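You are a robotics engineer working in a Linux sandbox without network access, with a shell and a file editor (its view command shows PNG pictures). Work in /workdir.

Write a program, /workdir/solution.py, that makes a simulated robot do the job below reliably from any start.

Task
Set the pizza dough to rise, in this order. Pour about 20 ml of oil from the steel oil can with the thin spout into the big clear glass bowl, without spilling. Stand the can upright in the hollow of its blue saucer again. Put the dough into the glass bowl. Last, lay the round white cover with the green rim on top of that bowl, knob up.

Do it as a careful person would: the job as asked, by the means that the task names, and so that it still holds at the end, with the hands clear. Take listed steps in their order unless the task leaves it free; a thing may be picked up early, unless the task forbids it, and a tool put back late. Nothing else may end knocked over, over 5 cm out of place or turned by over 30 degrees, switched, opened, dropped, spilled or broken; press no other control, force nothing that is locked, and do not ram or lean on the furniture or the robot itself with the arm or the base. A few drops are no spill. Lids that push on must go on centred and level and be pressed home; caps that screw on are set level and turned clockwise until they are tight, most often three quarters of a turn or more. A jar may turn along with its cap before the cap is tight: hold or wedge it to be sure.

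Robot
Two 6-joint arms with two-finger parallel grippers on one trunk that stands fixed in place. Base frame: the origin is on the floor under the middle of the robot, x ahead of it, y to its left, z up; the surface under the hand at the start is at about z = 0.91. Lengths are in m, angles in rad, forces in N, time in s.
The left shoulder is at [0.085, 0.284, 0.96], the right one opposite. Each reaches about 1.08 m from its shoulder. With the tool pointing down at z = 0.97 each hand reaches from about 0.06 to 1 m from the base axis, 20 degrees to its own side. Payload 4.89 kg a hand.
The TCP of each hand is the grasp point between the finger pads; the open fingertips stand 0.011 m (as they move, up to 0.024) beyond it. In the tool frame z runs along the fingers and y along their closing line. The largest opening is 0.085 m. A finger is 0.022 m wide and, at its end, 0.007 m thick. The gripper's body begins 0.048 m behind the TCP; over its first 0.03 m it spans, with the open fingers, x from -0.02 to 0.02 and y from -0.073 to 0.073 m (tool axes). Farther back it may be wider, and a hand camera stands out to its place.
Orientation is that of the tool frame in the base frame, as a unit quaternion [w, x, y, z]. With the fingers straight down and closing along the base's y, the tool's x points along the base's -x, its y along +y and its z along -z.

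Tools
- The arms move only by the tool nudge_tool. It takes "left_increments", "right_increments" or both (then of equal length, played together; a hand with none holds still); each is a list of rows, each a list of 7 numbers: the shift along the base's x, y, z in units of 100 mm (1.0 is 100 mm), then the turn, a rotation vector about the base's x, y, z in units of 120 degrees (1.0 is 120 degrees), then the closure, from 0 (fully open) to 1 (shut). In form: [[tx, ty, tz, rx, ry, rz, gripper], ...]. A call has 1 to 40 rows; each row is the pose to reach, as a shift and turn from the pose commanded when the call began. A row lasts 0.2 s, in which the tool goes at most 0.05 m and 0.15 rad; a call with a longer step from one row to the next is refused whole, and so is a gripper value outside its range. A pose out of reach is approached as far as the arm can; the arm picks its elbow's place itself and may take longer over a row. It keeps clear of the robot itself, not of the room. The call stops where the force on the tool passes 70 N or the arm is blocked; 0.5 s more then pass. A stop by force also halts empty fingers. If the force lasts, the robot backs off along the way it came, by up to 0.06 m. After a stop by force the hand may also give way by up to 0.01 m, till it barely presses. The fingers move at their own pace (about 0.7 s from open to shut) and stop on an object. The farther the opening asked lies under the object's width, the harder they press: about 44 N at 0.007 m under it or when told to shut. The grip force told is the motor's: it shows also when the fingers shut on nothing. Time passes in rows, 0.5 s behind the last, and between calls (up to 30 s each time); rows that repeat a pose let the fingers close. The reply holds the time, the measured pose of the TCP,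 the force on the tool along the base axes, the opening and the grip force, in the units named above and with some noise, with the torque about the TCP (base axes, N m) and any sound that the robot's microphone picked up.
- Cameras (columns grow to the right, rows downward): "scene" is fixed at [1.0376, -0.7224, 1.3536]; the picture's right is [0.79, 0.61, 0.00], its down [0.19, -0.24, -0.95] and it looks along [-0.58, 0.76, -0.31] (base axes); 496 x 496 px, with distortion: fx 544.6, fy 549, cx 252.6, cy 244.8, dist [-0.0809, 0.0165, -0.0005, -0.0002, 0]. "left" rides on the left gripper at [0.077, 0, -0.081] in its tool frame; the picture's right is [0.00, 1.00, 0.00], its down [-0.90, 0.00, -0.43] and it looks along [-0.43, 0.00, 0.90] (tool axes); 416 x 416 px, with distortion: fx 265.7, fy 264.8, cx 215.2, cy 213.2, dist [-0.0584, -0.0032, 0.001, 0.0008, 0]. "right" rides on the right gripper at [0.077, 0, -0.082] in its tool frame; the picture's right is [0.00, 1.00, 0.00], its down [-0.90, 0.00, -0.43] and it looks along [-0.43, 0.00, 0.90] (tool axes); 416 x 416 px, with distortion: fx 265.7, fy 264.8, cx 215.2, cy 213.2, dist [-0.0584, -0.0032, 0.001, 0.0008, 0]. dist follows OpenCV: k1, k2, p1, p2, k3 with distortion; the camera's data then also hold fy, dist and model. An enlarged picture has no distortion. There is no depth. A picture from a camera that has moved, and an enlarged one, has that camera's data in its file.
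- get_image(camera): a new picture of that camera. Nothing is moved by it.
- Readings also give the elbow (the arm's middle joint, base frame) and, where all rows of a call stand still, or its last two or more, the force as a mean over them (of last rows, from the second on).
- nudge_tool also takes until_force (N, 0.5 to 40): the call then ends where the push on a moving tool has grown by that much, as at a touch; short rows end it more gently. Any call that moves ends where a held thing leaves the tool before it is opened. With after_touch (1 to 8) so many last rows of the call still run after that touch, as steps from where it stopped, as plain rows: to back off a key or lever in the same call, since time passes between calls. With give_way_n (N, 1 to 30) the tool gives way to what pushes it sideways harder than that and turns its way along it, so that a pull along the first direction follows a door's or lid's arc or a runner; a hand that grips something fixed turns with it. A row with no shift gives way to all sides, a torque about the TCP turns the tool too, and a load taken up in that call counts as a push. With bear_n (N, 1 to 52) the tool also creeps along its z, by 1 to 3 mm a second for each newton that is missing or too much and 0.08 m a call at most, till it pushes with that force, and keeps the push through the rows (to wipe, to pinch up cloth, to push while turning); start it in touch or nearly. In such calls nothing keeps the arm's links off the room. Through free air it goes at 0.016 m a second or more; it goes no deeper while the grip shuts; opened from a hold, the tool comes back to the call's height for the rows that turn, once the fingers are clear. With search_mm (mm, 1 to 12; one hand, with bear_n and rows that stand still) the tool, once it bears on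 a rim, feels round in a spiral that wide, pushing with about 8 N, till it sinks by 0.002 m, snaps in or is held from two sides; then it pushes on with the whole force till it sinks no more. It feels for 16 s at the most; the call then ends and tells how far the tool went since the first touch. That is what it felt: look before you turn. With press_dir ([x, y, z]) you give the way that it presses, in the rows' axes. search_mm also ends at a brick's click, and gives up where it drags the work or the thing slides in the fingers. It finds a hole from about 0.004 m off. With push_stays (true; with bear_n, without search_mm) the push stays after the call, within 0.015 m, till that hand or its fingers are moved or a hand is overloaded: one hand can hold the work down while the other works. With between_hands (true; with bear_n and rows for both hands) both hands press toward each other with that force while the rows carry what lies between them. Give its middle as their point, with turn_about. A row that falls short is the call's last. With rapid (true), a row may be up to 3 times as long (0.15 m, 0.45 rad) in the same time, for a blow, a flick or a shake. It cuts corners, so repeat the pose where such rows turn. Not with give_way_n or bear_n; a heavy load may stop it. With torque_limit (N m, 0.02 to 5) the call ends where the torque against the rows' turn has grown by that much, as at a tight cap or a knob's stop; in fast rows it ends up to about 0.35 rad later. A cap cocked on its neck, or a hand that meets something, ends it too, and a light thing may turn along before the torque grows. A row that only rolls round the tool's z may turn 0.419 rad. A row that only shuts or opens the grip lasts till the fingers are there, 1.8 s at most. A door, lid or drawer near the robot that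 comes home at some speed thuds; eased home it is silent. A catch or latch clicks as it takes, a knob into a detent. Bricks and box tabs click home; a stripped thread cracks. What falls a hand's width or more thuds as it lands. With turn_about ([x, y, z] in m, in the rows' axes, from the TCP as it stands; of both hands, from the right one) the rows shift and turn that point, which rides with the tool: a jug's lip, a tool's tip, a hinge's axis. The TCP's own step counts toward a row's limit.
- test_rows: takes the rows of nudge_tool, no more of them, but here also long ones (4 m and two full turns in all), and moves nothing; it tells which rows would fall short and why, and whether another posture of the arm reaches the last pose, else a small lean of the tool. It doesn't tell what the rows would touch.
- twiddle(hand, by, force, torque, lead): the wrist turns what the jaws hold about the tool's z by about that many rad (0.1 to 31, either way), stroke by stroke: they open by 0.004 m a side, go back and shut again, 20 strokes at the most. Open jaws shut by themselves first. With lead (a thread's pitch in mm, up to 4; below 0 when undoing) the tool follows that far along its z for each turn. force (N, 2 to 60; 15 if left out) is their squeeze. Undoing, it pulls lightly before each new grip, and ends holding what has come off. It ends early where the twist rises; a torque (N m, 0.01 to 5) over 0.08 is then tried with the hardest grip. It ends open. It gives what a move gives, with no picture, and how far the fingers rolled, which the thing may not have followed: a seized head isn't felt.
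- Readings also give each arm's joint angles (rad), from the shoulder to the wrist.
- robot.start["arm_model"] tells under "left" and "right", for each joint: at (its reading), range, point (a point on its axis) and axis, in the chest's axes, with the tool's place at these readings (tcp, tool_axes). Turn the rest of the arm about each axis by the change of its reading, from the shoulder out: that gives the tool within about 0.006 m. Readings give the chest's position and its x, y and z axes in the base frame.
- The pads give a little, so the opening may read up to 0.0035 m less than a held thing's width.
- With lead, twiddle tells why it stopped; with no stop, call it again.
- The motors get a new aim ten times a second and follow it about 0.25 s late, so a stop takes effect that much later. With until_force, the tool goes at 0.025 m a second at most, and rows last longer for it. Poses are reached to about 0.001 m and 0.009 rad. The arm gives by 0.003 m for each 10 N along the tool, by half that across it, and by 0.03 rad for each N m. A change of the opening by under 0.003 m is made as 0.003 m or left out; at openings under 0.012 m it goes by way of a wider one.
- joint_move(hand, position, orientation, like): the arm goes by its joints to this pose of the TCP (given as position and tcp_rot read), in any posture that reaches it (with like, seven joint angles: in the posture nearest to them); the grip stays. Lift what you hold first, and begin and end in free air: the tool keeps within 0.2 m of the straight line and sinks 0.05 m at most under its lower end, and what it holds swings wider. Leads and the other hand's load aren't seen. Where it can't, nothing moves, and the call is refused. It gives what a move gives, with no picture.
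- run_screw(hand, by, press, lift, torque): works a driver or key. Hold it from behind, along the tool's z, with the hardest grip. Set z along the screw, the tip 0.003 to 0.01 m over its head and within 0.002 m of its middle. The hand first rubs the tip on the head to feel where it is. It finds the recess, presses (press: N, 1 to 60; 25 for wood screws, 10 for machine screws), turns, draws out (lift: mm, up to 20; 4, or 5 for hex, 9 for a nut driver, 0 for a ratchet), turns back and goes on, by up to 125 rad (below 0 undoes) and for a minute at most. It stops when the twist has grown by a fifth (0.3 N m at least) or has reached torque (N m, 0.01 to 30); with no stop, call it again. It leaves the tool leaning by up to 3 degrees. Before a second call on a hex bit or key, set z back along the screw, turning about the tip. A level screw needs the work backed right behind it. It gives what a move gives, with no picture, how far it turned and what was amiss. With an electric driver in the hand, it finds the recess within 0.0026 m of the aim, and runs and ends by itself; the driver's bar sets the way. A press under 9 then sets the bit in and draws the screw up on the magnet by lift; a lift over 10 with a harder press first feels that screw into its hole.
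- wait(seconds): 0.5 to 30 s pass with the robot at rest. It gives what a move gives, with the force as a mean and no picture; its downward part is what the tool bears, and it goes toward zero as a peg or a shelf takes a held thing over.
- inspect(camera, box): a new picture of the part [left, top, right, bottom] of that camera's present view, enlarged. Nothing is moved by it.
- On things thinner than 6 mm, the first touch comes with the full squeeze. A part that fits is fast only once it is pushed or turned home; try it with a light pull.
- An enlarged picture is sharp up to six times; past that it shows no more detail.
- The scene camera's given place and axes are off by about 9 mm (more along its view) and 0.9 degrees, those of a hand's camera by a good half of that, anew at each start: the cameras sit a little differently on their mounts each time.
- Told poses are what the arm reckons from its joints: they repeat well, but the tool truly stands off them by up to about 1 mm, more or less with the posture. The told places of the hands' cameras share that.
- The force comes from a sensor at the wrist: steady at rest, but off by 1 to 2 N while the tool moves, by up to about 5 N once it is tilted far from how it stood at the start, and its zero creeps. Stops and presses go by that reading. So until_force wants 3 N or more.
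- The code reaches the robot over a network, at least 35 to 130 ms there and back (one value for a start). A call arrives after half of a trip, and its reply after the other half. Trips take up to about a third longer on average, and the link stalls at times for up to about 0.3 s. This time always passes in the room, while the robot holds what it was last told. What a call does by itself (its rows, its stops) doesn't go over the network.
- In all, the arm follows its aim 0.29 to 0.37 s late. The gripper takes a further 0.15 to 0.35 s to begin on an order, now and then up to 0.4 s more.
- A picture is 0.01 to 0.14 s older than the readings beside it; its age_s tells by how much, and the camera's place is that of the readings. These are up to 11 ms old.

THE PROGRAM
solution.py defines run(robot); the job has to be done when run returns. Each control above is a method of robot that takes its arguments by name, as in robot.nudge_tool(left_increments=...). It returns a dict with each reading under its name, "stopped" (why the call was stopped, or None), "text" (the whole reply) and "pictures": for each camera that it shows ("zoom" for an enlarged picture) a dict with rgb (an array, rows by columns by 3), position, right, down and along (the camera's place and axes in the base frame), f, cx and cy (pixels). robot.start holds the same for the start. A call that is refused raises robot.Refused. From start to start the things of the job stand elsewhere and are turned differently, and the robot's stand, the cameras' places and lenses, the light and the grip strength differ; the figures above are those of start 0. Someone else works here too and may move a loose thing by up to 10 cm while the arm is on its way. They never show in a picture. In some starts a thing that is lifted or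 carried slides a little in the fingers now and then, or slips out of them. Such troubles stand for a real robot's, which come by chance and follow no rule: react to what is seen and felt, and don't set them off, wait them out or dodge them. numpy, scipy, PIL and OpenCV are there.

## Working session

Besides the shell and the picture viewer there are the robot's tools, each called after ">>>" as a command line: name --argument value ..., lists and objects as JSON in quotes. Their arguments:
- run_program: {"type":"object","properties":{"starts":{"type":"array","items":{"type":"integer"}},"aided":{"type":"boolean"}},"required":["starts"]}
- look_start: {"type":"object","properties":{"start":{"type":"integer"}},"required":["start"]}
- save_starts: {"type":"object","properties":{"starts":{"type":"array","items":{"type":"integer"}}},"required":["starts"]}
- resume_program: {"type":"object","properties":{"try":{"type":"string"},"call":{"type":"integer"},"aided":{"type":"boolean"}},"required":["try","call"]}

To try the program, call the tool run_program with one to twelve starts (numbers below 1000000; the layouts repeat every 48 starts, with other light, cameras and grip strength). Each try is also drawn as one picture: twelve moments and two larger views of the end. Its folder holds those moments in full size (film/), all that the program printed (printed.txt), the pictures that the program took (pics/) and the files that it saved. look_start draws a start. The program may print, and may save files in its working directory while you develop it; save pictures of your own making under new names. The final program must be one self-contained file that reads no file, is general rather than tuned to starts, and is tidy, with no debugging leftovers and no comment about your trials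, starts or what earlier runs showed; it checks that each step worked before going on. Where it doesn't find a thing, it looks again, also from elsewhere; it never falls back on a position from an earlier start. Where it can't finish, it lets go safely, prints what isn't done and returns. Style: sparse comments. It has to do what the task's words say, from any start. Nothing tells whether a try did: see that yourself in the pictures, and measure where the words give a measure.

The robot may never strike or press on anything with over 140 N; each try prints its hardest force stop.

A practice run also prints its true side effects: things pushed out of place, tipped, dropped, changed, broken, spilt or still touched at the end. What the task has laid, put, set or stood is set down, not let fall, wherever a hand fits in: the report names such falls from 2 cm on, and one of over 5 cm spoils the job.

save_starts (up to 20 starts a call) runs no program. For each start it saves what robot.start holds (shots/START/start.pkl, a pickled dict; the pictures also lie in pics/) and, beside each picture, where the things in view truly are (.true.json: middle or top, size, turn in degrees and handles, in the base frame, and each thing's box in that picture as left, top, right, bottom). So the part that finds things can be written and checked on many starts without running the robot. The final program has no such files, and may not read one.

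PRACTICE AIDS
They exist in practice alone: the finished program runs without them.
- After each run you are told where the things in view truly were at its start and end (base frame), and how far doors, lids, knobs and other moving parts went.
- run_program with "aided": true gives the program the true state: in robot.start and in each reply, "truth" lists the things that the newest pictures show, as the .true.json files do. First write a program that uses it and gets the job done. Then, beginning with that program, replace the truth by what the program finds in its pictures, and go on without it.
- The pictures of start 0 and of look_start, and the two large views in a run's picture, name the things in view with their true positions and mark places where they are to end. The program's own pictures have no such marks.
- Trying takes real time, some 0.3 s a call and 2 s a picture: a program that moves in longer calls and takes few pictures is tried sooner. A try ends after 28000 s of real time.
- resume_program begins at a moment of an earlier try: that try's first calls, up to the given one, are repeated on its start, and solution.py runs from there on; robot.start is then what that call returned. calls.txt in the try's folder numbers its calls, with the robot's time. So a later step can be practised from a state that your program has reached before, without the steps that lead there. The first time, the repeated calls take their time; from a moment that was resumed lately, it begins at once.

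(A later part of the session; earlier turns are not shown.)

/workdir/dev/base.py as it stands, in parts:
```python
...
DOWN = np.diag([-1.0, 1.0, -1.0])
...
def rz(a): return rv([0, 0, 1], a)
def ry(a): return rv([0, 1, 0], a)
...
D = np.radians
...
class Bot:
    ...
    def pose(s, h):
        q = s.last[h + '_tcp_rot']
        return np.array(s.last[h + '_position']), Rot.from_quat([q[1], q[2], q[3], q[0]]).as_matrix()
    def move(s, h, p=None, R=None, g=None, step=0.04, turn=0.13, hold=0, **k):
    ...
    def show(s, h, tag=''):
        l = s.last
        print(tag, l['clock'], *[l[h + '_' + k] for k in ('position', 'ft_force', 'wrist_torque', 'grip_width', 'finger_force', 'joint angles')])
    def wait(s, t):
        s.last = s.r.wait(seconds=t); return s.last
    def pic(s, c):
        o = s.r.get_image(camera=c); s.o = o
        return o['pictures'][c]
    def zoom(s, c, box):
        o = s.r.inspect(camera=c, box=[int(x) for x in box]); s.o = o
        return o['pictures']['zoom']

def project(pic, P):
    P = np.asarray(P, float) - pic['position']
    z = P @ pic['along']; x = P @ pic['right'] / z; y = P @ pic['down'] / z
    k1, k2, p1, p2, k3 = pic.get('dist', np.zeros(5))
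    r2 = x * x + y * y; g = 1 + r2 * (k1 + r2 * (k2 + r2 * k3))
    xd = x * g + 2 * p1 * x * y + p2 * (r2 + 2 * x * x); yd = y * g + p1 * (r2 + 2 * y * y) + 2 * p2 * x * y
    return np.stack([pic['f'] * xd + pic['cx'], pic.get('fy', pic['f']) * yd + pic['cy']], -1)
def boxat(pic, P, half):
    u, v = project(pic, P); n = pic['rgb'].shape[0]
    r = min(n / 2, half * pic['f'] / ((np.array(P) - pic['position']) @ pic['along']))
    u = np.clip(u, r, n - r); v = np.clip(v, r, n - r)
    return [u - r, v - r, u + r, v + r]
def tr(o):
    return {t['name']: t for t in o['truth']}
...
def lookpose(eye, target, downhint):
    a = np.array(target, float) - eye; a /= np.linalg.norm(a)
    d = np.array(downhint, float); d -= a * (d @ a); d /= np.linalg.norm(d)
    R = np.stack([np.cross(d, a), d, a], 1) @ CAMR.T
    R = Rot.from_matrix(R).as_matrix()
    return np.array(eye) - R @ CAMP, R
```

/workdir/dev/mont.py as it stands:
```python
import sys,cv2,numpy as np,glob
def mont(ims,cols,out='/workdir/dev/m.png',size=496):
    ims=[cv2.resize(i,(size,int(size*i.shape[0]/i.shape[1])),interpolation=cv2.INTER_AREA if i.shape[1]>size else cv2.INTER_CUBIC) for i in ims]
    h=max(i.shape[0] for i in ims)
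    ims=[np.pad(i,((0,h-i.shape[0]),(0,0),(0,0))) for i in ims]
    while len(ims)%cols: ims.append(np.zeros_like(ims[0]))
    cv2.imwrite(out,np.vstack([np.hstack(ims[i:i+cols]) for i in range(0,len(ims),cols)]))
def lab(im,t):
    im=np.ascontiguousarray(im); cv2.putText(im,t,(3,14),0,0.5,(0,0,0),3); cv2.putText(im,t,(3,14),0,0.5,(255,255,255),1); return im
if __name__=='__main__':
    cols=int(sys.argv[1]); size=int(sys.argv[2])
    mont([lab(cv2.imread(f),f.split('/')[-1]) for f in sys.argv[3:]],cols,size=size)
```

View /workdir/dev/m.png

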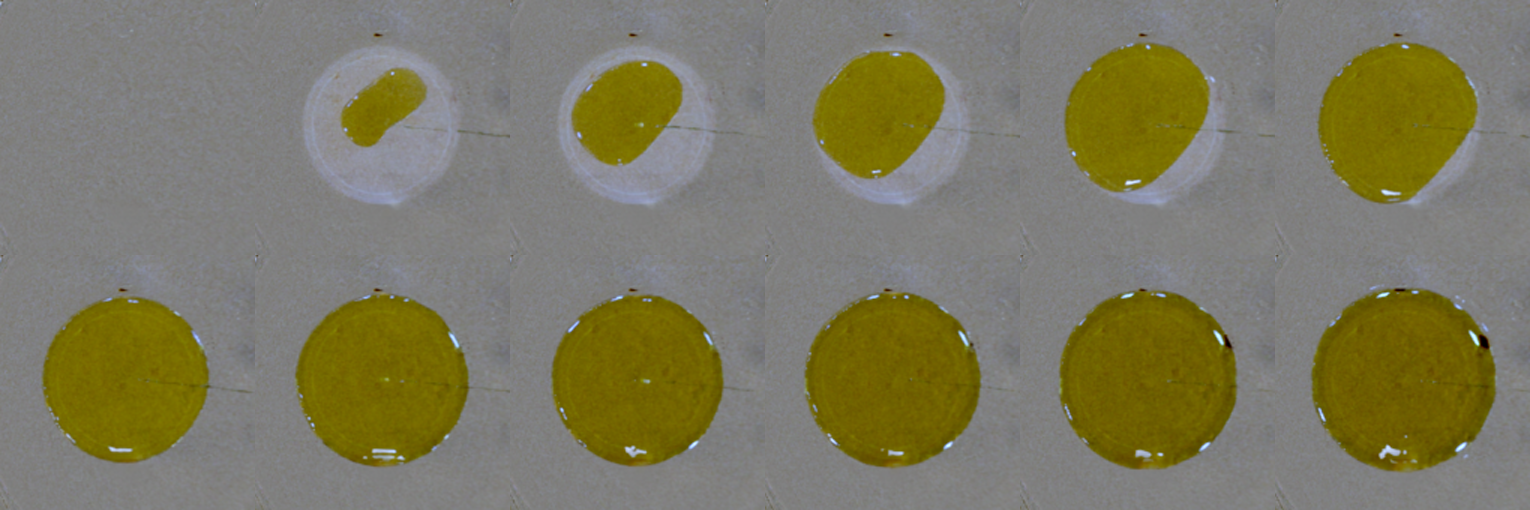

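```bash
cd /workdir && cat > dev/e4.py <<'E'
def main(b):
    t0=time.time()
    T = tr(b.last); sc = b.last['pictures']['scene']
    d = np.array(T['pizza dough']['centre']); bowl = np.array(T['glass mixing bowl']['centre'])
    R = rz(D(80)) @ DOWN
    b.move('right', [d[0], d[1], 1.05], R); b.show('right')
    b.move('right', [d[0], d[1], 0.98], R); b.show('right')
    sb = boxat(sc, d + [0, 0, 0.04], 0.13)
    for z in [0.965, 0.957, 0.95, 0.943, 0.937]:
        b.move('right', [d[0], d[1], z], R, step=0.004); b.show('right')
        if b.last['right_ft_force'][2] > 45: break
    b.zoom('scene', sb); b.pic('right'); print(tr(b.o)['pizza dough'])
    for g in [0.2, 0.35, 0.5]:
        b.move('right', g=g, hold=2); b.show('right'); b.zoom('scene', sb)
    print('t', time.time()-t0)
    for z in [0.96, 1.0, 1.06]:
        b.move('right', [d[0], d[1], z], R, step=0.008); b.show('right'); b.zoom('scene', sb); print(tr(b.o)['pizza dough'])
    b.wait(4); b.show('right'); b.pic('right'); b.zoom('scene', boxat(sc, d + [0, 0, 0.1], 0.13)); print(tr(b.o)['pizza dough'])
    print('t', time.time()-t0)
E
cat dev/base.py dev/e4.py > solution.py
```

```text
(no output)
```

>>> run_program --starts '[6]' --aided true

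```text
start 6: the program ran to its end; ended at 28 s after 24 calls; force stops 0; side effects: none; picture: runs/005_start6/film.png
truly, at the start (base frame, m): steel oil can middle [0.613, 0.273, 0.998], turned -114.0 degrees; glass mixing bowl middle [0.478, -0.001, 0.965], turned -98.0 degrees; saucer top [0.615, 0.278, 0.914], turned -90.0 degrees; pizza dough middle [0.518, -0.271, 0.933]; round bowl cover middle [0.338, 0.384, 0.929], turned -100.0 degrees; glass bowl rim top [0.478, -0.001, 1.02], turned -98.0 degrees; oil can lid middle [0.615, 0.278, 1.094], turned to -0.0 degrees (shut 0.0, open 105.0)
truly, at the end (base frame, m): steel oil can middle [0.613, 0.273, 0.998], turned -114.0 degrees; glass mixing bowl middle [0.478, -0.001, 0.965], turned -98.0 degrees; pizza dough middle [0.514, -0.272, 0.93]; round bowl cover middle [0.338, 0.384, 0.929], turned -100.0 degrees; glass bowl rim top [0.478, -0.001, 1.02], turned -98.0 degrees; oil can lid middle [0.615, 0.278, 1.094], turned to -0.0 degrees (shut 0.0, open 105.0)
truly, parts that move: oil can lid turns from 0 (shut) to 105 (open) degrees: -0 at the start, -0 to -0 on the way, -0 at the end
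.0, 2.005, 2.035, 1.574, -1.36]
 6.9 [0.5182, -0.2717, 0.9597] [-0.3, 0.8, 8.0] [-0.02, 0.05, 0.02] 0.0855 0.2 [0.031, 0.035, 0.0, 2.023, 2.065, 1.573, -1.37]
 8.2 [0.5182, -0.2708, 0.9537] [-0.3, -0.3, 15.4] [0.02, 0.04, 0.02] 0.0855 0.8 [0.035, 0.045, 0.0, 2.03, 2.077, 1.574, -1.36]
 9.6 [0.519, -0.2706, 0.9468] [-1.0, -0.3, 24.9] [-0.01, 0.07, 0.03] 0.0861 2.3 [0.03, 0.056, 0.0, 2.039, 2.096, 1.566, -1.365]
 10.9 [0.5186, -0.2708, 0.9402] [-1.3, 0.1, 32.4] [0.03, 0.1, 0.02] 0.0876 7.7 [0.033, 0.063, 0.0, 2.053, 2.122, 1.573, -1.368]
{'name': 'pizza dough', 'centre': [0.519, -0.271, 0.93], 'corners': [[0.588, -0.307, 0.92], [0.543, -0.184, 0.924], [0.453, -0.24, 0.92], [0.501, -0.366, 0.926]], 'top_z': 0.96}
 13.9 [0.5185, -0.2706, 0.9421] [-0.5, 0.0, 36.6] [-0.01, 0.09, 0.03] 0.072 18.6 [0.031, 0.059, 0.0, 2.053, 2.122, 1.569, -1.372]
 15.9 [0.5192, -0.2704, 0.944] [-0.7, -0.3, 39.8] [-0.01, 0.1, 0.03] 0.0593 22.2 [0.035, 0.056, 0.0, 2.051, 2.121, 1.573, -1.37]
 17.7 [0.5195, -0.2704, 0.9453] [-1.3, -0.3, 44.0] [-0.03, 0.07, 0.05] 0.0463 27.4 [0.035, 0.056, 0.0, 2.047, 2.117, 1.576, -1.368]
t 41.24255013465881
 18.9 [0.5176, -0.2713, 0.9484] [4.8, 1.0, 15.8] [-0.01, -0.11, 0.06] 0.0455 16.7 [0.03, 0.052, 0.0, 2.035, 2.084, 1.567, -1.363]
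{'name': 'pizza dough', 'centre': [0.518, -0.272, 0.93], 'corners': [[0.567, -0.192, 0.925], [0.49, -0.176, 0.932], [0.477, -0.353, 0.926], [0.545, -0.362, 0.93]], 'top_z': 0.961}
STOP stopped in row 7 (right hand): the held thing left the tool; the commanded pose is now the measured one
 21.0 [0.5151, -0.2714, 0.9923] [0.6, 0.0, -0.1] [0.01, 0.07, -0.02] 0.0429 0.0 [0.03, 0.002, 0.0, 1.96, 1.946, 1.567, -1.365]
{'name': 'pizza dough', 'centre': [0.514, -0.272, 0.93], 'corners': [[0.567, -0.196, 0.924], [0.491, -0.175, 0.932], [0.469, -0.351, 0.926], [0.537, -0.364, 0.929]], 'top_z': 0.961}
 23.6 [0.5177, -0.2713, 1.0599] [0.0, 0.2, 0.0] [-0.03, 0.01, -0.01] 0.0429 0.1 [0.03, -0.047, 0.0, 1.829, 1.777, 1.567, -1.365]
{'name': 'pizza dough', 'centre': [0.514, -0.272, 0.93], 'corners': [[0.567, -0.195, 0.924], [0.491, -0.175, 0.931], [0.469, -0.35, 0.926], [0.537, -0.364, 0.929]], 'top_z': 0.961}
 28.3 [0.5176, -0.2713, 1.0601] [0.4, 0.5, -0.1] [-0.08, 0.06, -0.01] 0.0429 0.1 [0.03, -0.047, 0.0, 1.827, 1.775, 1.567, -1.365]
{'name': 'pizza dough', 'centre': [0.514, -0.272, 0.93], 'corners': [[0.567, -0.195, 0.924], [0.491, -0.175, 0.931], [0.469, -0.35, 0.926], [0.537, -0.364, 0.929]], 'top_z': 0.961}
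t 64.86589741706848
```

```bash
cd /workdir; python3 dev/mont.py 5 380 $(ls runs/005*/pics/*.png | tail -n +4)
```

```text
(no output)
```

View /workdir/dev/m.png

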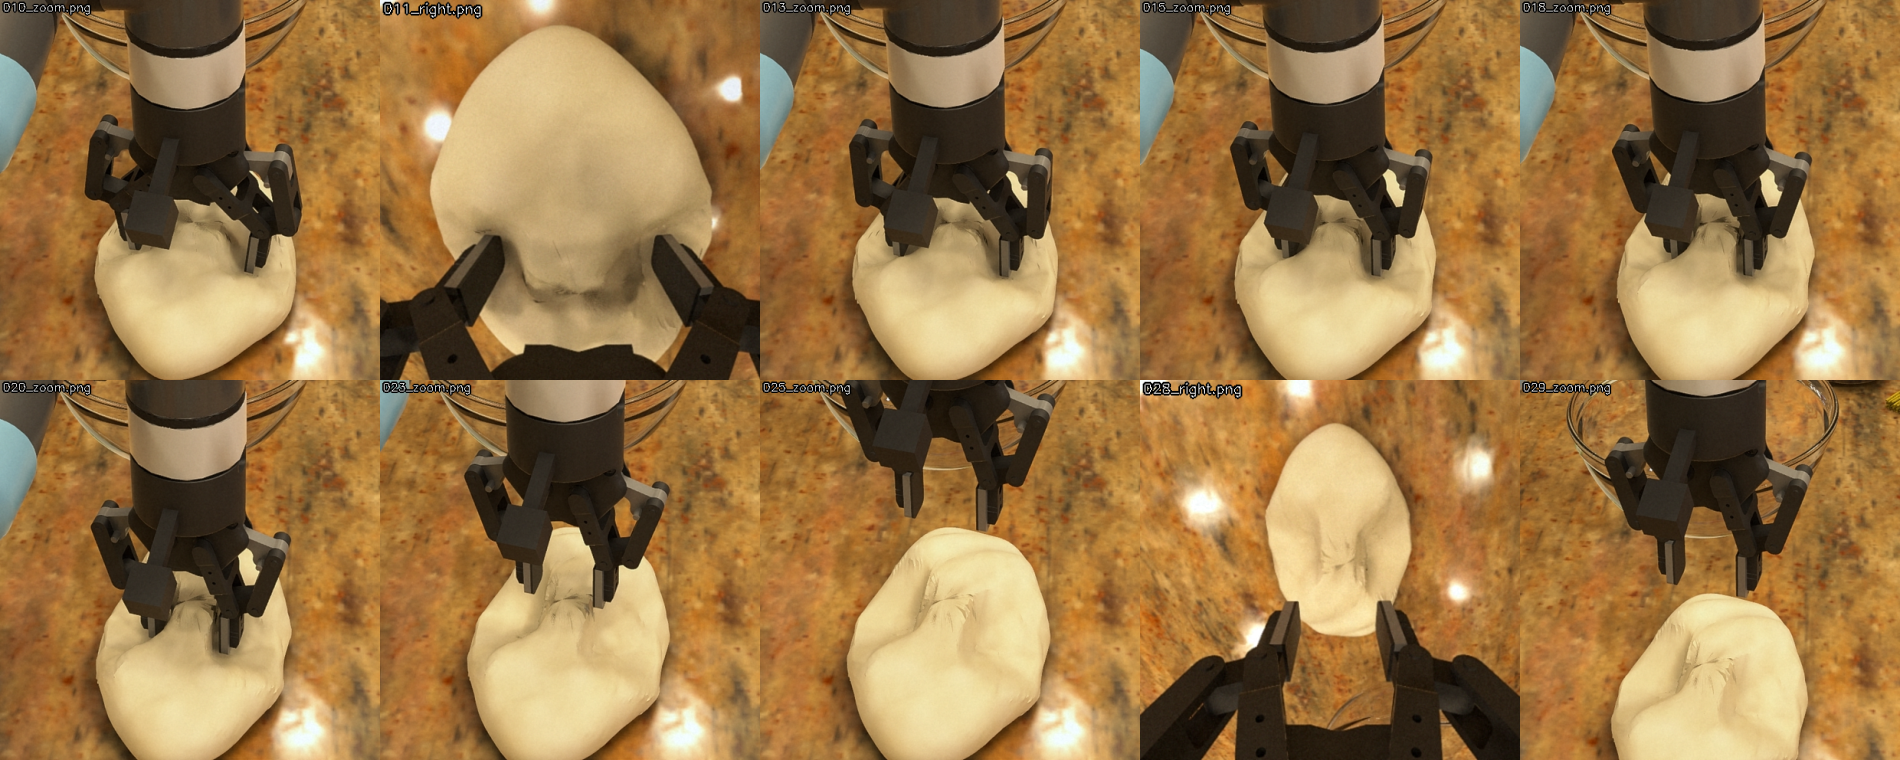

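```bash
cd /workdir && head -9 runs/005*/calls.txt; cat > dev/e4.py <<'E'
def main(b):
    t0=time.time()
    sc = b.pic('scene'); T = tr(b.o)
    d = np.array(T['pizza dough']['centre'])
    R = rz(D(80)) @ DOWN
    sb = boxat(sc, d + [0, 0, 0.06], 0.14)
    b.move('right', g=0.6, hold=2); b.show('right')
    b.move('right', g=1, hold=2); b.show('right'); b.zoom('scene', sb); b.pic('right')
    for z in [0.96, 1.0, 1.06]:
        b.move('right', [d[0], d[1], z], R, step=0.008); b.show('right'); b.zoom('scene', sb); print(tr(b.o)['pizza dough'])
    b.wait(4); b.show('right'); b.pic('right'); b.zoom('scene', boxat(sc, d + [0, 0, 0.1], 0.13)); print(tr(b.o)['pizza dough'])
    print('t', time.time()-t0)
E
cat dev/base.py dev/e4.py > solution.py
```

```text
1 2.9 s nudge_tool
2 4.0 s nudge_tool
3 5.6 s nudge_tool
4 6.9 s nudge_tool
5 8.2 s nudge_tool
6 9.6 s nudge_tool
7 10.9 s nudge_tool
8 11.0 s inspect
9 11.1 s get_image
```

>>> resume_program --try "005_start6" --call 7 --aided true

```text
start 6: the program ran to its end; ended at 26 s after 14 calls; force stops 0; side effects: dough is still touched; picture: runs/006_start6/film.png
truly, at the start (base frame, m): steel oil can middle [0.613, 0.273, 0.998], turned -114.0 degrees; glass mixing bowl middle [0.478, -0.001, 0.965], turned -98.0 degrees; saucer top [0.615, 0.278, 0.914], turned -90.0 degrees; pizza dough middle [0.518, -0.271, 0.933]; round bowl cover middle [0.338, 0.384, 0.929], turned -100.0 degrees; glass bowl rim top [0.478, -0.001, 1.02], turned -98.0 degrees; oil can lid middle [0.615, 0.278, 1.094], turned to -0.0 degrees (shut 0.0, open 105.0)
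truly, at the end (base frame, m): steel oil can middle [0.613, 0.273, 0.998], turned -114.0 degrees; glass mixing bowl middle [0.478, -0.001, 0.965], turned -98.0 degrees; pizza dough middle [0.518, -0.27, 1.014]; round bowl cover middle [0.338, 0.384, 0.929], turned -100.0 degrees; glass bowl rim top [0.478, -0.001, 1.02], turned -98.0 degrees; oil can lid middle [0.615, 0.278, 1.094], turned to -0.0 degrees (shut 0.0, open 105.0)
truly, parts that move: oil can lid turns from 0 (shut) to 105 (open) degrees: -0 at the start, -0 to -0 on the way, -0 at the end
 13.1 [0.5194, -0.2706, 0.9463] [-1.5, -0.3, 47.6] [-0.04, 0.08, 0.02] 0.0541 30.3 [0.033, 0.056, 0.0, 2.044, 2.11, 1.573, -1.37]
 14.5 [0.5194, -0.2707, 0.9468] [-0.4, 0.1, 48.1] [-0.06, 0.06, 0.06] 0.0372 31.6 [0.033, 0.052, 0.0, 2.047, 2.115, 1.573, -1.37]
 16.0 [0.5194, -0.2715, 0.9504] [3.8, 0.8, 25.2] [-0.1, -0.11, 0.11] 0.0221 34.7 [0.03, 0.054, 0.0, 2.028, 2.079, 1.571, -1.367]
{'name': 'pizza dough', 'centre': [0.518, -0.272, 0.931], 'corners': [[0.57, -0.192, 0.925], [0.491, -0.177, 0.934], [0.474, -0.353, 0.926], [0.537, -0.369, 0.926]], 'top_z': 0.963}
 18.8 [0.516, -0.2714, 0.9888] [-0.2, 0.0, -8.1] [-0.01, -0.03, -0.01] 0.0135 33.5 [0.031, 0.009, 0.0, 1.96, 1.948, 1.569, -1.367]
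{'name': 'pizza dough', 'centre': [0.514, -0.271, 0.955], 'corners': [[0.57, -0.196, 0.941], [0.493, -0.174, 0.95], [0.466, -0.349, 0.938], [0.535, -0.364, 0.94]], 'top_z': 1.004}
 21.4 [0.5185, -0.2707, 1.0601] [-0.2, 0.2, -7.9] [-0.03, -0.03, 0.0] 0.0125 29.4 [0.031, -0.047, 0.0, 1.829, 1.78, 1.567, -1.356]
{'name': 'pizza dough', 'centre': [0.518, -0.27, 1.02], 'corners': [[0.573, -0.198, 1.003], [0.497, -0.174, 1.01], [0.473, -0.352, 1.007], [0.538, -0.361, 0.999]], 'top_z': 1.076}
 26.1 [0.5184, -0.2707, 1.0599] [-0.1, 0.3, -7.8] [-0.06, -0.01, 0.0] 0.012 27.0 [0.031, -0.047, 0.0, 1.829, 1.78, 1.569, -1.356]
{'name': 'pizza dough', 'centre': [0.518, -0.27, 1.014], 'corners': [[0.569, -0.194, 1.006], [0.497, -0.175, 1.0], [0.469, -0.341, 0.996], [0.539, -0.358, 0.987]], 'top_z': 1.077}
t 49.58860206604004
```

```bash
cd /workdir; python3 dev/mont.py 4 330 $(ls runs/006*/pics/*.png | tail -n 7)
```

```text
(no output)
```

View /workdir/dev/m.png

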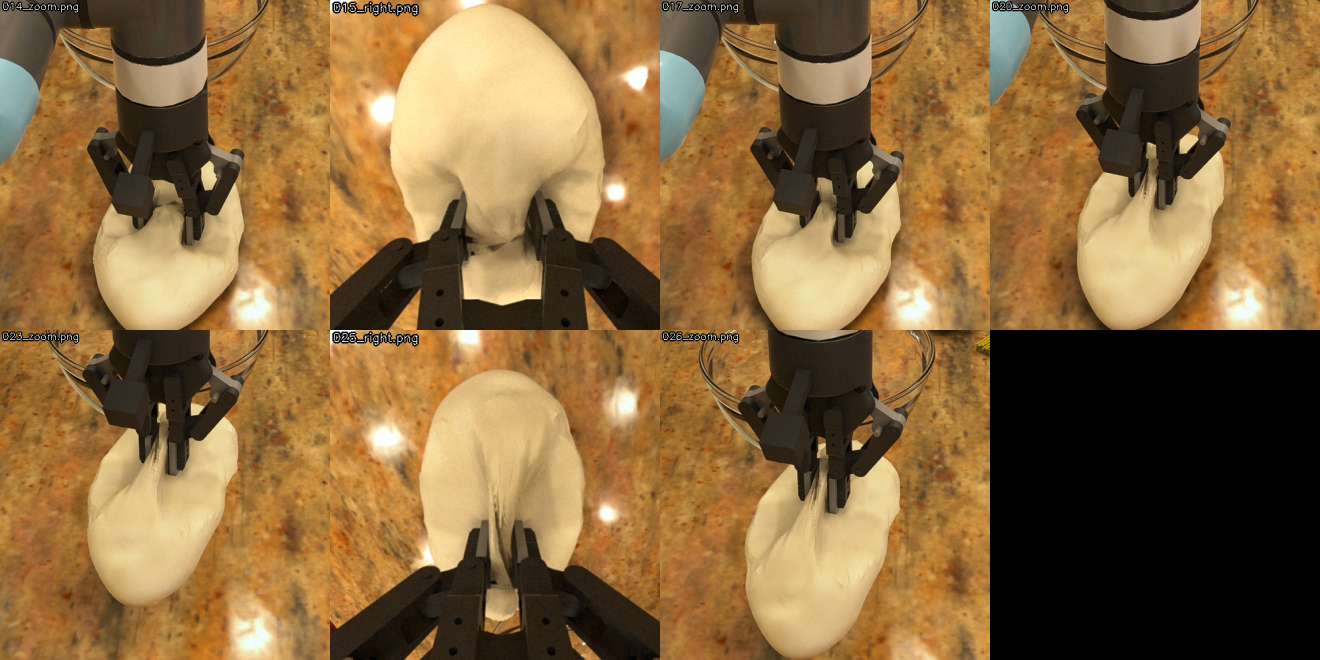

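```bash
cd /workdir && cat > dev/e5.py <<'E'
def both(b, **goals):
    rows = {}; n = 1; ds = {}
    for h, (p, R) in goals.items():
        p0, R0 = b.pose(h); d = np.array(p) - p0; w = Rot.from_matrix(R @ R0.T).as_rotvec(); ds[h] = d, w
        n = int(max(n, np.ceil(np.linalg.norm(d) / 0.045), np.ceil(np.linalg.norm(w) / 0.145)))
    for h, (d, w) in ds.items():
        rows[h + '_increments'] = [[float(x) for x in [*(d * 10 * t), *(w / D(120) * t), 0]] for t in np.arange(1, n + 1) / n]
    b.last = b.r.nudge_tool(**rows)
    if b.last['stopped']: print('STOP', b.last['stopped'])
def main(b):
    t0=time.time()
    T = tr(b.last)
    for l, r in [(([0.48, 0.26, 1.30], rz(D(75)) @ DOWN), ([0.48, -0.12, 1.30], rz(D(-75)) @ DOWN)),
                 (([0.64, 0.38, 1.30], rz(D(-85)) @ DOWN), ([0.62, -0.20, 1.30], rz(D(85)) @ DOWN))]:
        both(b, left=l, right=r)
        for h in ('left', 'right'):
            b.pic(h); T.update(tr(b.o))
    can = np.array(T['oil can lid']['centre']); bowl = np.array(T['glass mixing bowl']['centre']); bowl[2] = 0.918
    yaw = D(T['steel oil can']['yaw'] + 90)
    R = rz(yaw) @ ry(D(-60)) @ DOWN
    tcp = np.array([can[0], can[1], 1.035]); f = rz(yaw)[:, 0]
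    both(b, left=lookpose(tcp - f * 0.2 + [0, 0, 0.27], tcp + [0, 0, 0.03], f), right=lookpose(bowl + [0.03, -0.13, 0.40], bowl + [0, 0.06, 0], [0, 1, 0]))
    p = b.pic('left'); b.zoom('left', boxat(p, tcp - [0, 0, 0.02], 0.13)); b.pic('right')
    b.move('left', tcp - f * 0.13 + [0, 0, 0.03], R); b.pic('left')
    b.move('left', tcp - f * 0.07, R); b.pic('left')
    print('t', time.time()-t0)
E
cat dev/base.py dev/e5.py > solution.py
```

```text
(no output)
```

>>> run_program --starts '[53,57,59,58,52,65]' --aided true

```text
start 53: the program ran to its end; ended at 13 s after 14 calls; force stops 0; side effects: none; picture: runs/007_start53/film.png
truly, at the start (base frame, m): steel oil can middle [0.663, 0.323, 0.998], turned -114.0 degrees; glass mixing bowl middle [0.726, 0.088, 0.965], turned -4.0 degrees; saucer top [0.665, 0.328, 0.914], turned -90.0 degrees; pizza dough middle [0.568, -0.221, 0.933]; round bowl cover middle [0.362, 0.502, 0.929], turned -172.0 degrees; glass bowl rim top [0.726, 0.088, 1.02], turned -4.0 degrees; oil can lid middle [0.665, 0.328, 1.094], turned to -0.0 degrees (shut 0.0, open 105.0)
truly, at the end (base frame, m): steel oil can middle [0.663, 0.323, 0.998], turned -114.0 degrees; glass mixing bowl middle [0.726, 0.088, 0.965], turned -4.0 degrees; pizza dough middle [0.568, -0.221, 0.933]; round bowl cover middle [0.362, 0.502, 0.929], turned -172.0 degrees; glass bowl rim top [0.726, 0.088, 1.02], turned -4.0 degrees; oil can lid middle [0.665, 0.328, 1.094], turned to -0.0 degrees (shut 0.0, open 105.0); blue saucer middle [0.665, 0.328, 0.92], turned -90.0 degrees; brush bristles middle [0.733, 0.239, 0.916], turned to 1.7 degrees (shut -60.0, open 60.0); silicone basting brush middle [0.79, 0.305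, 0.916], turned -131.0 degrees; steel mixer bowl middle [0.839, 0.594, 0.994], turned -82.0 degrees
truly, parts that move: oil can lid turns from 0 (shut) to 105 (open) degrees: -0 at the start, -0 to -0 on the way, -0 at the end; brush bristles turns from -60 (shut) to 60 (open) degrees: 1.7 at the start, 1.7 to 1.7 on the way, 1.7 at the end
t 22.65435266494751

start 57: the program ran to its end; ended at 14 s after 14 calls; force stops 0; side effects: none; picture: runs/007_start57/film.png
truly, at the start (base frame, m): steel oil can middle [0.663, 0.273, 0.998], turned -114.0 degrees; glass mixing bowl middle [0.716, 0.025, 0.965], turned 175.0 degrees; saucer top [0.665, 0.278, 0.914], turned -90.0 degrees; pizza dough middle [0.568, -0.271, 0.933]; round bowl cover middle [0.373, 0.123, 0.929], turned 71.0 degrees; glass bowl rim top [0.716, 0.025, 1.02], turned 175.0 degrees; oil can lid middle [0.665, 0.278, 1.094], turned to -0.0 degrees (shut 0.0, open 105.0)
truly, at the end (base frame, m): steel oil can middle [0.663, 0.273, 0.998], turned -114.0 degrees; glass mixing bowl middle [0.716, 0.025, 0.965], turned 175.0 degrees; pizza dough middle [0.568, -0.271, 0.933]; round bowl cover middle [0.373, 0.123, 0.929], turned 71.0 degrees; glass bowl rim top [0.716, 0.025, 1.02], turned 175.0 degrees; oil can lid middle [0.665, 0.278, 1.094], turned to -0.0 degrees (shut 0.0, open 105.0); blue saucer middle [0.665, 0.278, 0.92], turned -90.0 degrees; silicone basting brush middle [0.79, 0.255, 0.916], turned -131.0 degrees; steel mixer bowl middle [0.839, 0.544, 0.994], turned -82.0 degrees
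truly, parts that move: oil can lid turns from 0 (shut) to 105 (open) degrees: -0 at the start, -0 to -0 on the way, -0 at the end; brush bristles turns from -60 (shut) to 60 (open) degrees: 1.7 at the start, 1.7 to 1.7 on the way, 1.7 at the end
t 20.481642961502075

start 59: the program ran to its end; ended at 14 s after 14 calls; force stops 0; side effects: none; picture: runs/007_start59/film.png
truly, at the start (base frame, m): steel oil can middle [0.613, 0.223, 0.998], turned -114.0 degrees; glass mixing bowl middle [0.381, -0.074, 0.965], turned 169.0 degrees; saucer top [0.615, 0.228, 0.914], turned -90.0 degrees; pizza dough middle [0.518, -0.321, 0.933]; round bowl cover middle [0.31, 0.424, 0.929], turned 101.0 degrees; glass bowl rim top [0.381, -0.074, 1.02], turned 169.0 degrees; oil can lid middle [0.615, 0.228, 1.094], turned to -0.0 degrees (shut 0.0, open 105.0); blue saucer middle [0.615, 0.228, 0.92], turned -90.0 degrees; brush bristles middle [0.683, 0.139, 0.916], turned to 1.7 degrees (shut -60.0, open 60.0)
truly, at the end (base frame, m): steel oil can middle [0.613, 0.223, 0.998], turned -114.0 degrees; glass mixing bowl middle [0.381, -0.074, 0.965], turned 169.0 degrees; pizza dough middle [0.518, -0.321, 0.933]; round bowl cover middle [0.31, 0.424, 0.929], turned 101.0 degrees; glass bowl rim top [0.381, -0.074, 1.02], turned 169.0 degrees; oil can lid middle [0.615, 0.228, 1.094], turned to -0.0 degrees (shut 0.0, open 105.0); blue saucer middle [0.615, 0.228, 0.92], turned -90.0 degrees; brush bristles middle [0.683, 0.139, 0.916], turned to 1.7 degrees (shut -60.0, open 60.0); silicone basting brush middle [0.74, 0.205, 0.916], turned -131.0 degrees; steel mixer bowl middle [0.789, 0.494, 0.994], turned -82.0 degrees
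truly, parts that move: oil can lid turns from 0 (shut) to 105 (open) degrees: -0 at the start, -0 to -0 on the way, -0 at the end; brush bristles turns from -60 (shut) to 60 (open) degrees: 1.7 at the start, 1.7 to 1.7 on the way, 1.7 at the end
t 23.487791538238525

start 58: the program ran to its end; ended at 14 s after 14 calls; force stops 0; side effects: none; picture: runs/007_start58/film.png
truly, at the start (base frame, m): steel oil can middle [0.713, 0.273, 0.998], turned -114.0 degrees; glass mixing bowl middle [0.547, 0.03, 0.965], turned -93.0 degrees; saucer top [0.715, 0.278, 0.914], turned -90.0 degrees; pizza dough middle [0.618, -0.271, 0.933]; round bowl cover middle [0.437, 0.516, 0.929], turned 73.0 degrees; glass bowl rim top [0.547, 0.03, 1.02], turned -93.0 degrees; oil can lid middle [0.715, 0.278, 1.094], turned to -0.0 degrees (shut 0.0, open 105.0); blue saucer middle [0.715, 0.278, 0.92], turned -90.0 degrees
truly, at the end (base frame, m): steel oil can middle [0.713, 0.273, 0.998], turned -114.0 degrees; glass mixing bowl middle [0.547, 0.03, 0.965], turned -93.0 degrees; pizza dough middle [0.618, -0.271, 0.933]; round bowl cover middle [0.437, 0.516, 0.929], turned 73.0 degrees; glass bowl rim top [0.547, 0.03, 1.02], turned -93.0 degrees; oil can lid middle [0.715, 0.278, 1.094], turned to -0.0 degrees (shut 0.0, open 105.0); blue saucer middle [0.715, 0.278, 0.92], turned -90.0 degrees; brush bristles middle [0.783, 0.189, 0.916], turned to 1.7 degrees (shut -60.0, open 60.0); silicone basting brush middle [0.84, 0.255, 0.916], turned -131.0 degrees; steel mixer bowl middle [0.889, 0.544, 0.994], turned -82.0 degrees
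truly, parts that move: oil can lid turns from 0 (shut) to 105 (open) degrees: -0 at the start, -0 to -0 on the way, -0 at the end; brush bristles turns from -60 (shut) to 60 (open) degrees: 1.7 at the start, 1.7 to 1.7 on the way, 1.7 at the end
t 21.748090744018555

start 52: the program ran to its end; ended at 14 s after 14 calls; force stops 0; side effects: none; picture: runs/007_start52/film.png
truly, at the start (base frame, m): steel oil can middle [0.613, 0.223, 0.998], turned -114.0 degrees; glass mixing bowl middle [0.708, -0.054, 0.965], turned 68.0 degrees; saucer top [0.615, 0.228, 0.914], turned -90.0 degrees; pizza dough middle [0.518, -0.321, 0.933]; round bowl cover middle [0.305, 0.361, 0.929], turned -88.0 degrees; glass bowl rim top [0.708, -0.054, 1.02], turned 68.0 degrees; oil can lid middle [0.615, 0.228, 1.094], turned to -0.0 degrees (shut 0.0, open 105.0); blue saucer middle [0.615, 0.228, 0.92], turned -90.0 degrees; brush bristles middle [0.683, 0.139, 0.916], turned to 1.7 degrees (shut -60.0, open 60.0); silicone basting brush middle [0.74, 0.205, 0.916], turned -131.0 degrees
truly, at the end (base frame, m): steel oil can middle [0.613, 0.223, 0.998], turned -114.0 degrees; glass mixing bowl middle [0.708, -0.054, 0.965], turned 68.0 degrees; saucer top [0.615, 0.228, 0.914], turned -90.0 degrees; pizza dough middle [0.518, -0.321, 0.933]; round bowl cover middle [0.306, 0.362, 0.929], turned -88.0 degrees; glass bowl rim top [0.708, -0.054, 1.02], turned 68.0 degrees; oil can lid middle [0.615, 0.228, 1.094], turned to -0.0 degrees (shut 0.0, open 105.0); blue saucer middle [0.615, 0.228, 0.92], turned -90.0 degrees; brush bristles middle [0.683, 0.139, 0.916], turned to 1.7 degrees (shut -60.0, open 60.0); silicone basting brush middle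 [0.74, 0.205, 0.916], turned -131.0 degrees; steel mixer bowl middle [0.789, 0.494, 0.994], turned -82.0 degrees
truly, parts that move: oil can lid turns from 0 (shut) to 105 (open) degrees: -0 at the start, -0 to -0 on the way, -0 at the end; brush bristles turns from -60 (shut) to 60 (open) degrees: 1.7 at the start, 1.7 to 1.7 on the way, 1.7 at the end
t 21.047313451766968

start 65: the program ran to its end; ended at 14 s after 14 calls; force stops 0; side effects: none; picture: runs/007_start65/film.png
truly, at the start (base frame, m): steel oil can middle [0.663, 0.273, 0.998], turned -114.0 degrees; glass mixing bowl middle [0.375, -0.004, 0.965], turned -32.0 degrees; saucer top [0.665, 0.278, 0.914], turned -90.0 degrees; pizza dough middle [0.568, -0.271, 0.933]; round bowl cover middle [0.395, 0.451, 0.929], turned -175.0 degrees; glass bowl rim top [0.375, -0.004, 1.02], turned -32.0 degrees; oil can lid middle [0.665, 0.278, 1.094], turned to -0.0 degrees (shut 0.0, open 105.0)
truly, at the end (base frame, m): steel oil can middle [0.663, 0.273, 0.998], turned -114.0 degrees; glass mixing bowl middle [0.375, -0.004, 0.965], turned -32.0 degrees; saucer top [0.665, 0.278, 0.914], turned -90.0 degrees; pizza dough middle [0.568, -0.271, 0.933]; round bowl cover middle [0.395, 0.451, 0.929], turned -175.0 degrees; glass bowl rim top [0.375, -0.004, 1.02], turned -32.0 degrees; oil can lid middle [0.665, 0.278, 1.094], turned to -0.0 degrees (shut 0.0, open 105.0); blue saucer middle [0.665, 0.278, 0.92], turned -90.0 degrees; brush bristles middle [0.733, 0.189, 0.916], turned to 1.7 degrees (shut -60.0, open 60.0); silicone basting brush middle [0.79, 0.255, 0.916], turned -131.0 degrees; steel mixer bowl middle [0.839, 0.544, 0.994], turned -82.0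 degrees
truly, parts that move: oil can lid turns from 0 (shut) to 105 (open) degrees: -0 at the start, -0 to -0 on the way, -0 at the end; brush bristles turns from -60 (shut) to 60 (open) degrees: 1.7 at the start, 1.7 to 1.7 on the way, 1.7 at the end
t 22.978854656219482
```

```bash
cd /workdir; ls runs; python3 dev/mont.py 6 330 $(ls runs/*_start53/pics/*.png) $(ls runs/*_start59/pics/*.png)
```

```text
002_start7
003_start7
004_start7
005_start6
006_start6
007_start52
007_start53
007_start57
007_start58
007_start59
007_start65
```

View /workdir/dev/m.png

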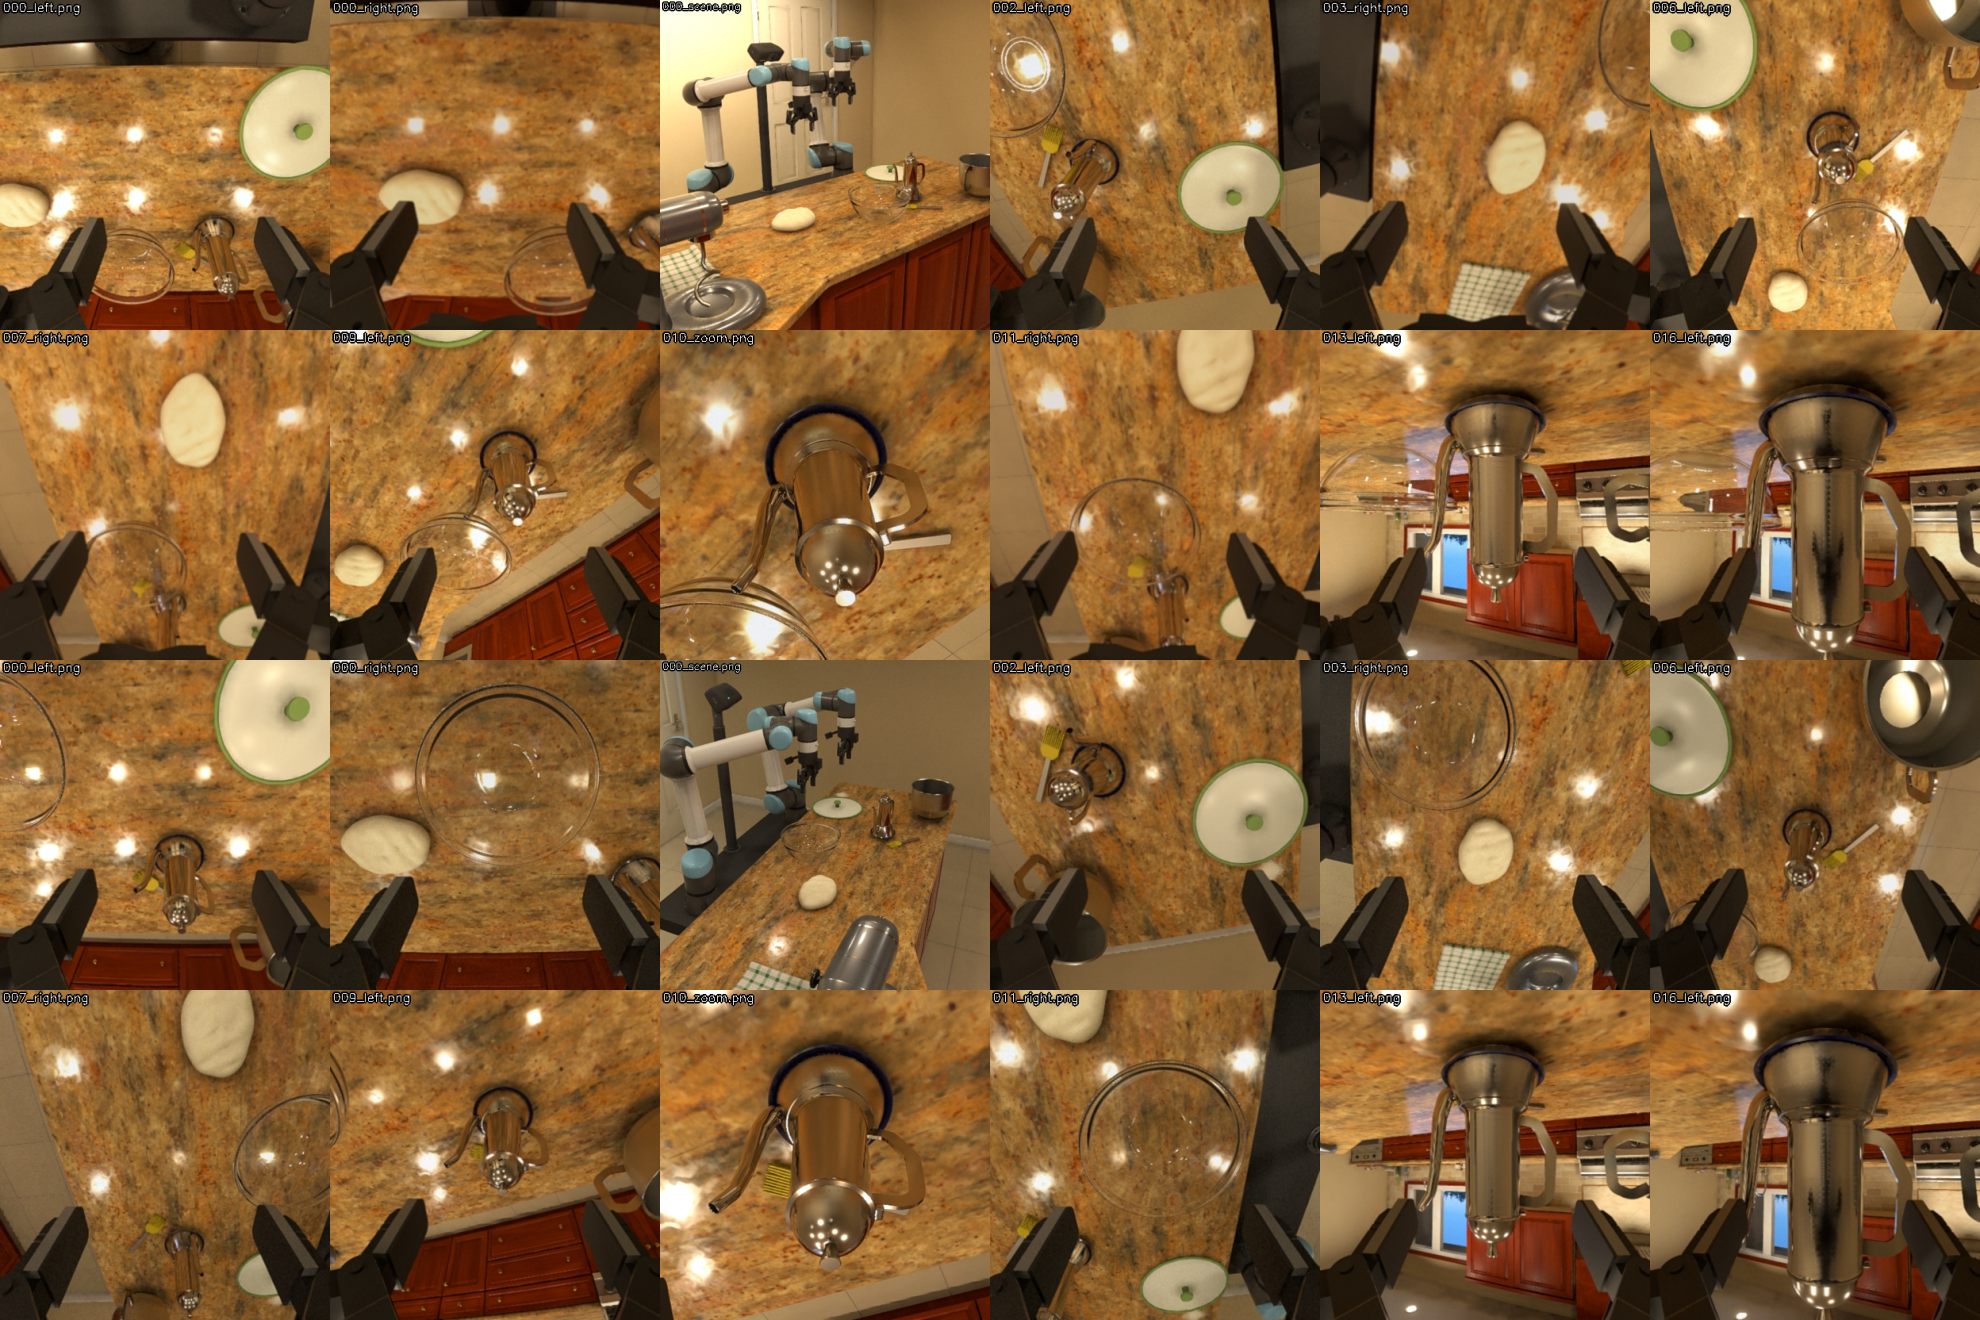

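```bash
cd /workdir && cat > dev/a.py <<'E'
import sys,glob; sys.path.insert(0,'/workdir/dev')
from base import *
from mont import *
ims=[]
for s in (52,59):
    L=pickle.load(open(glob.glob(f'runs/007_start{s}/log.pkl')[0],'rb'))
    for n,k,o in L:
        if 'clock' in o: print(s,n,o['left_joint angles'],o['right_joint angles'],[t['centre'] for t in o.get('truth',[]) if 'cover' in t['name']])
    pics=[p for n,k,o in L for c,p in o['pictures'].items() if c!='scene']
    X,Y=np.meshgrid(np.arange(1.0,0.05,-0.002),np.arange(0.9,-0.9,-0.002),indexing='ij')
    acc=[]
    for p in pics[:6]:
        P=np.stack([X,Y,0*X+0.91],-1)
        uv=project(p,P).astype(np.float32)
        im=cv2.remap(p['rgb'][...,::-1].astype(np.float32),uv[...,0],uv[...,1],cv2.INTER_LINEAR,borderValue=(np.nan,)*3)
        d=P-p['position']; im[(d@p['along'])/np.linalg.norm(d,axis=-1)<0.6]=np.nan
        im[(uv[...,1]>250)&(abs(uv[...,0]-208)>85)]=np.nan
        acc.append(im)
    im=np.nan_to_num(np.nanmedian(acc,0)).astype(np.uint8).copy()
    for x in np.arange(0.1,1,0.1): cv2.line(im,(0,int((1-x)/0.002)),(900,int((1-x)/0.002)),(255,255,0)); cv2.putText(im,'%.1f'%x,(2,int((1-x)/0.002)),0,0.4,(255,255,255))
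    for y in np.arange(-0.8,0.9,0.2): cv2.putText(im,'|%.1f'%y,(int((0.9-y)/0.002),12),0,0.4,(255,255,255))
    ims.append(im)
mont(ims,2,size=900)
E
python3 dev/a.py 2>/dev/null
```

```text
52 start [0.26, -0.115, 0.0, 1.396, 1.283, 1.571, 0.26] [0.346, -0.035, 0.0, 1.379, 1.344, 1.571, 0.346] [[0.305, 0.361, 0.929]]
52 nudge_tool [0.059, -0.072, 0.0, 1.227, 1.157, 1.566, 1.367] [0.358, 0.093, 0.0, 1.063, 1.157, 1.571, 1.667] [[0.305, 0.361, 0.929]]
52 nudge_tool [-0.166, 0.271, 0.0, 0.845, 1.115, 1.566, -1.646] [0.15, 0.326, 0.0, 0.77, 1.103, 1.573, -1.335] [[0.305, 0.361, 0.929]]
52 nudge_tool [-0.054, -0.14, 0.0, 1.484, 1.534, 1.459, -0.595] [0.236, 0.85, 0.0, 0.023, 0.812, 1.559, -1.319] [[0.305, 0.361, 0.929]]
52 nudge_tool [-0.347, -0.372, 0.0, 2.628, 3.15, 0.929, -0.454] [0.236, 0.85, 0.0, 0.023, 0.81, 1.559, -1.319] [[0.306, 0.362, 0.929]]
52 nudge_tool [-0.194, -0.044, 0.0, 2.525, 3.433, 1.047, -0.337] [0.234, 0.85, 0.0, 0.023, 0.81, 1.559, -1.319] [[0.306, 0.362, 0.929]]
59 start [0.188, -0.182, 0.0, 1.429, 1.248, 1.571, 0.188] [0.517, -0.093, 0.0, 1.433, 1.34, 1.571, 0.517] [[0.31, 0.424, 0.929]]
59 nudge_tool [0.058, -0.073, 0.0, 1.229, 1.159, 1.567, 1.37] [0.356, 0.096, 0.0, 1.059, 1.152, 1.566, 1.67] [[0.31, 0.424, 0.929]]
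59 nudge_tool [-0.166, 0.271, 0.0, 0.843, 1.115, 1.566, -1.656] [0.145, 0.332, 0.0, 0.757, 1.089, 1.564, -1.342] [[0.31, 0.424, 0.929]]
59 nudge_tool [-0.019, -0.187, 0.0, 1.555, 1.592, 1.47, -0.419] [0.391, -0.073, 0.0, 1.386, 1.241, 1.546, -1.178] [[0.31, 0.424, 0.929]]
59 nudge_tool [-0.351, -0.375, 0.0, 2.63, 3.156, 0.927, -0.449] [0.389, -0.072, 0.0, 1.384, 1.239, 1.546, -1.18] [[0.31, 0.424, 0.929]]
59 nudge_tool [-0.19, -0.042, 0.0, 2.522, 3.435, 1.047, -0.342] [0.389, -0.072, 0.0, 1.384, 1.239, 1.546, -1.178] [[0.31, 0.424, 0.929]]
```

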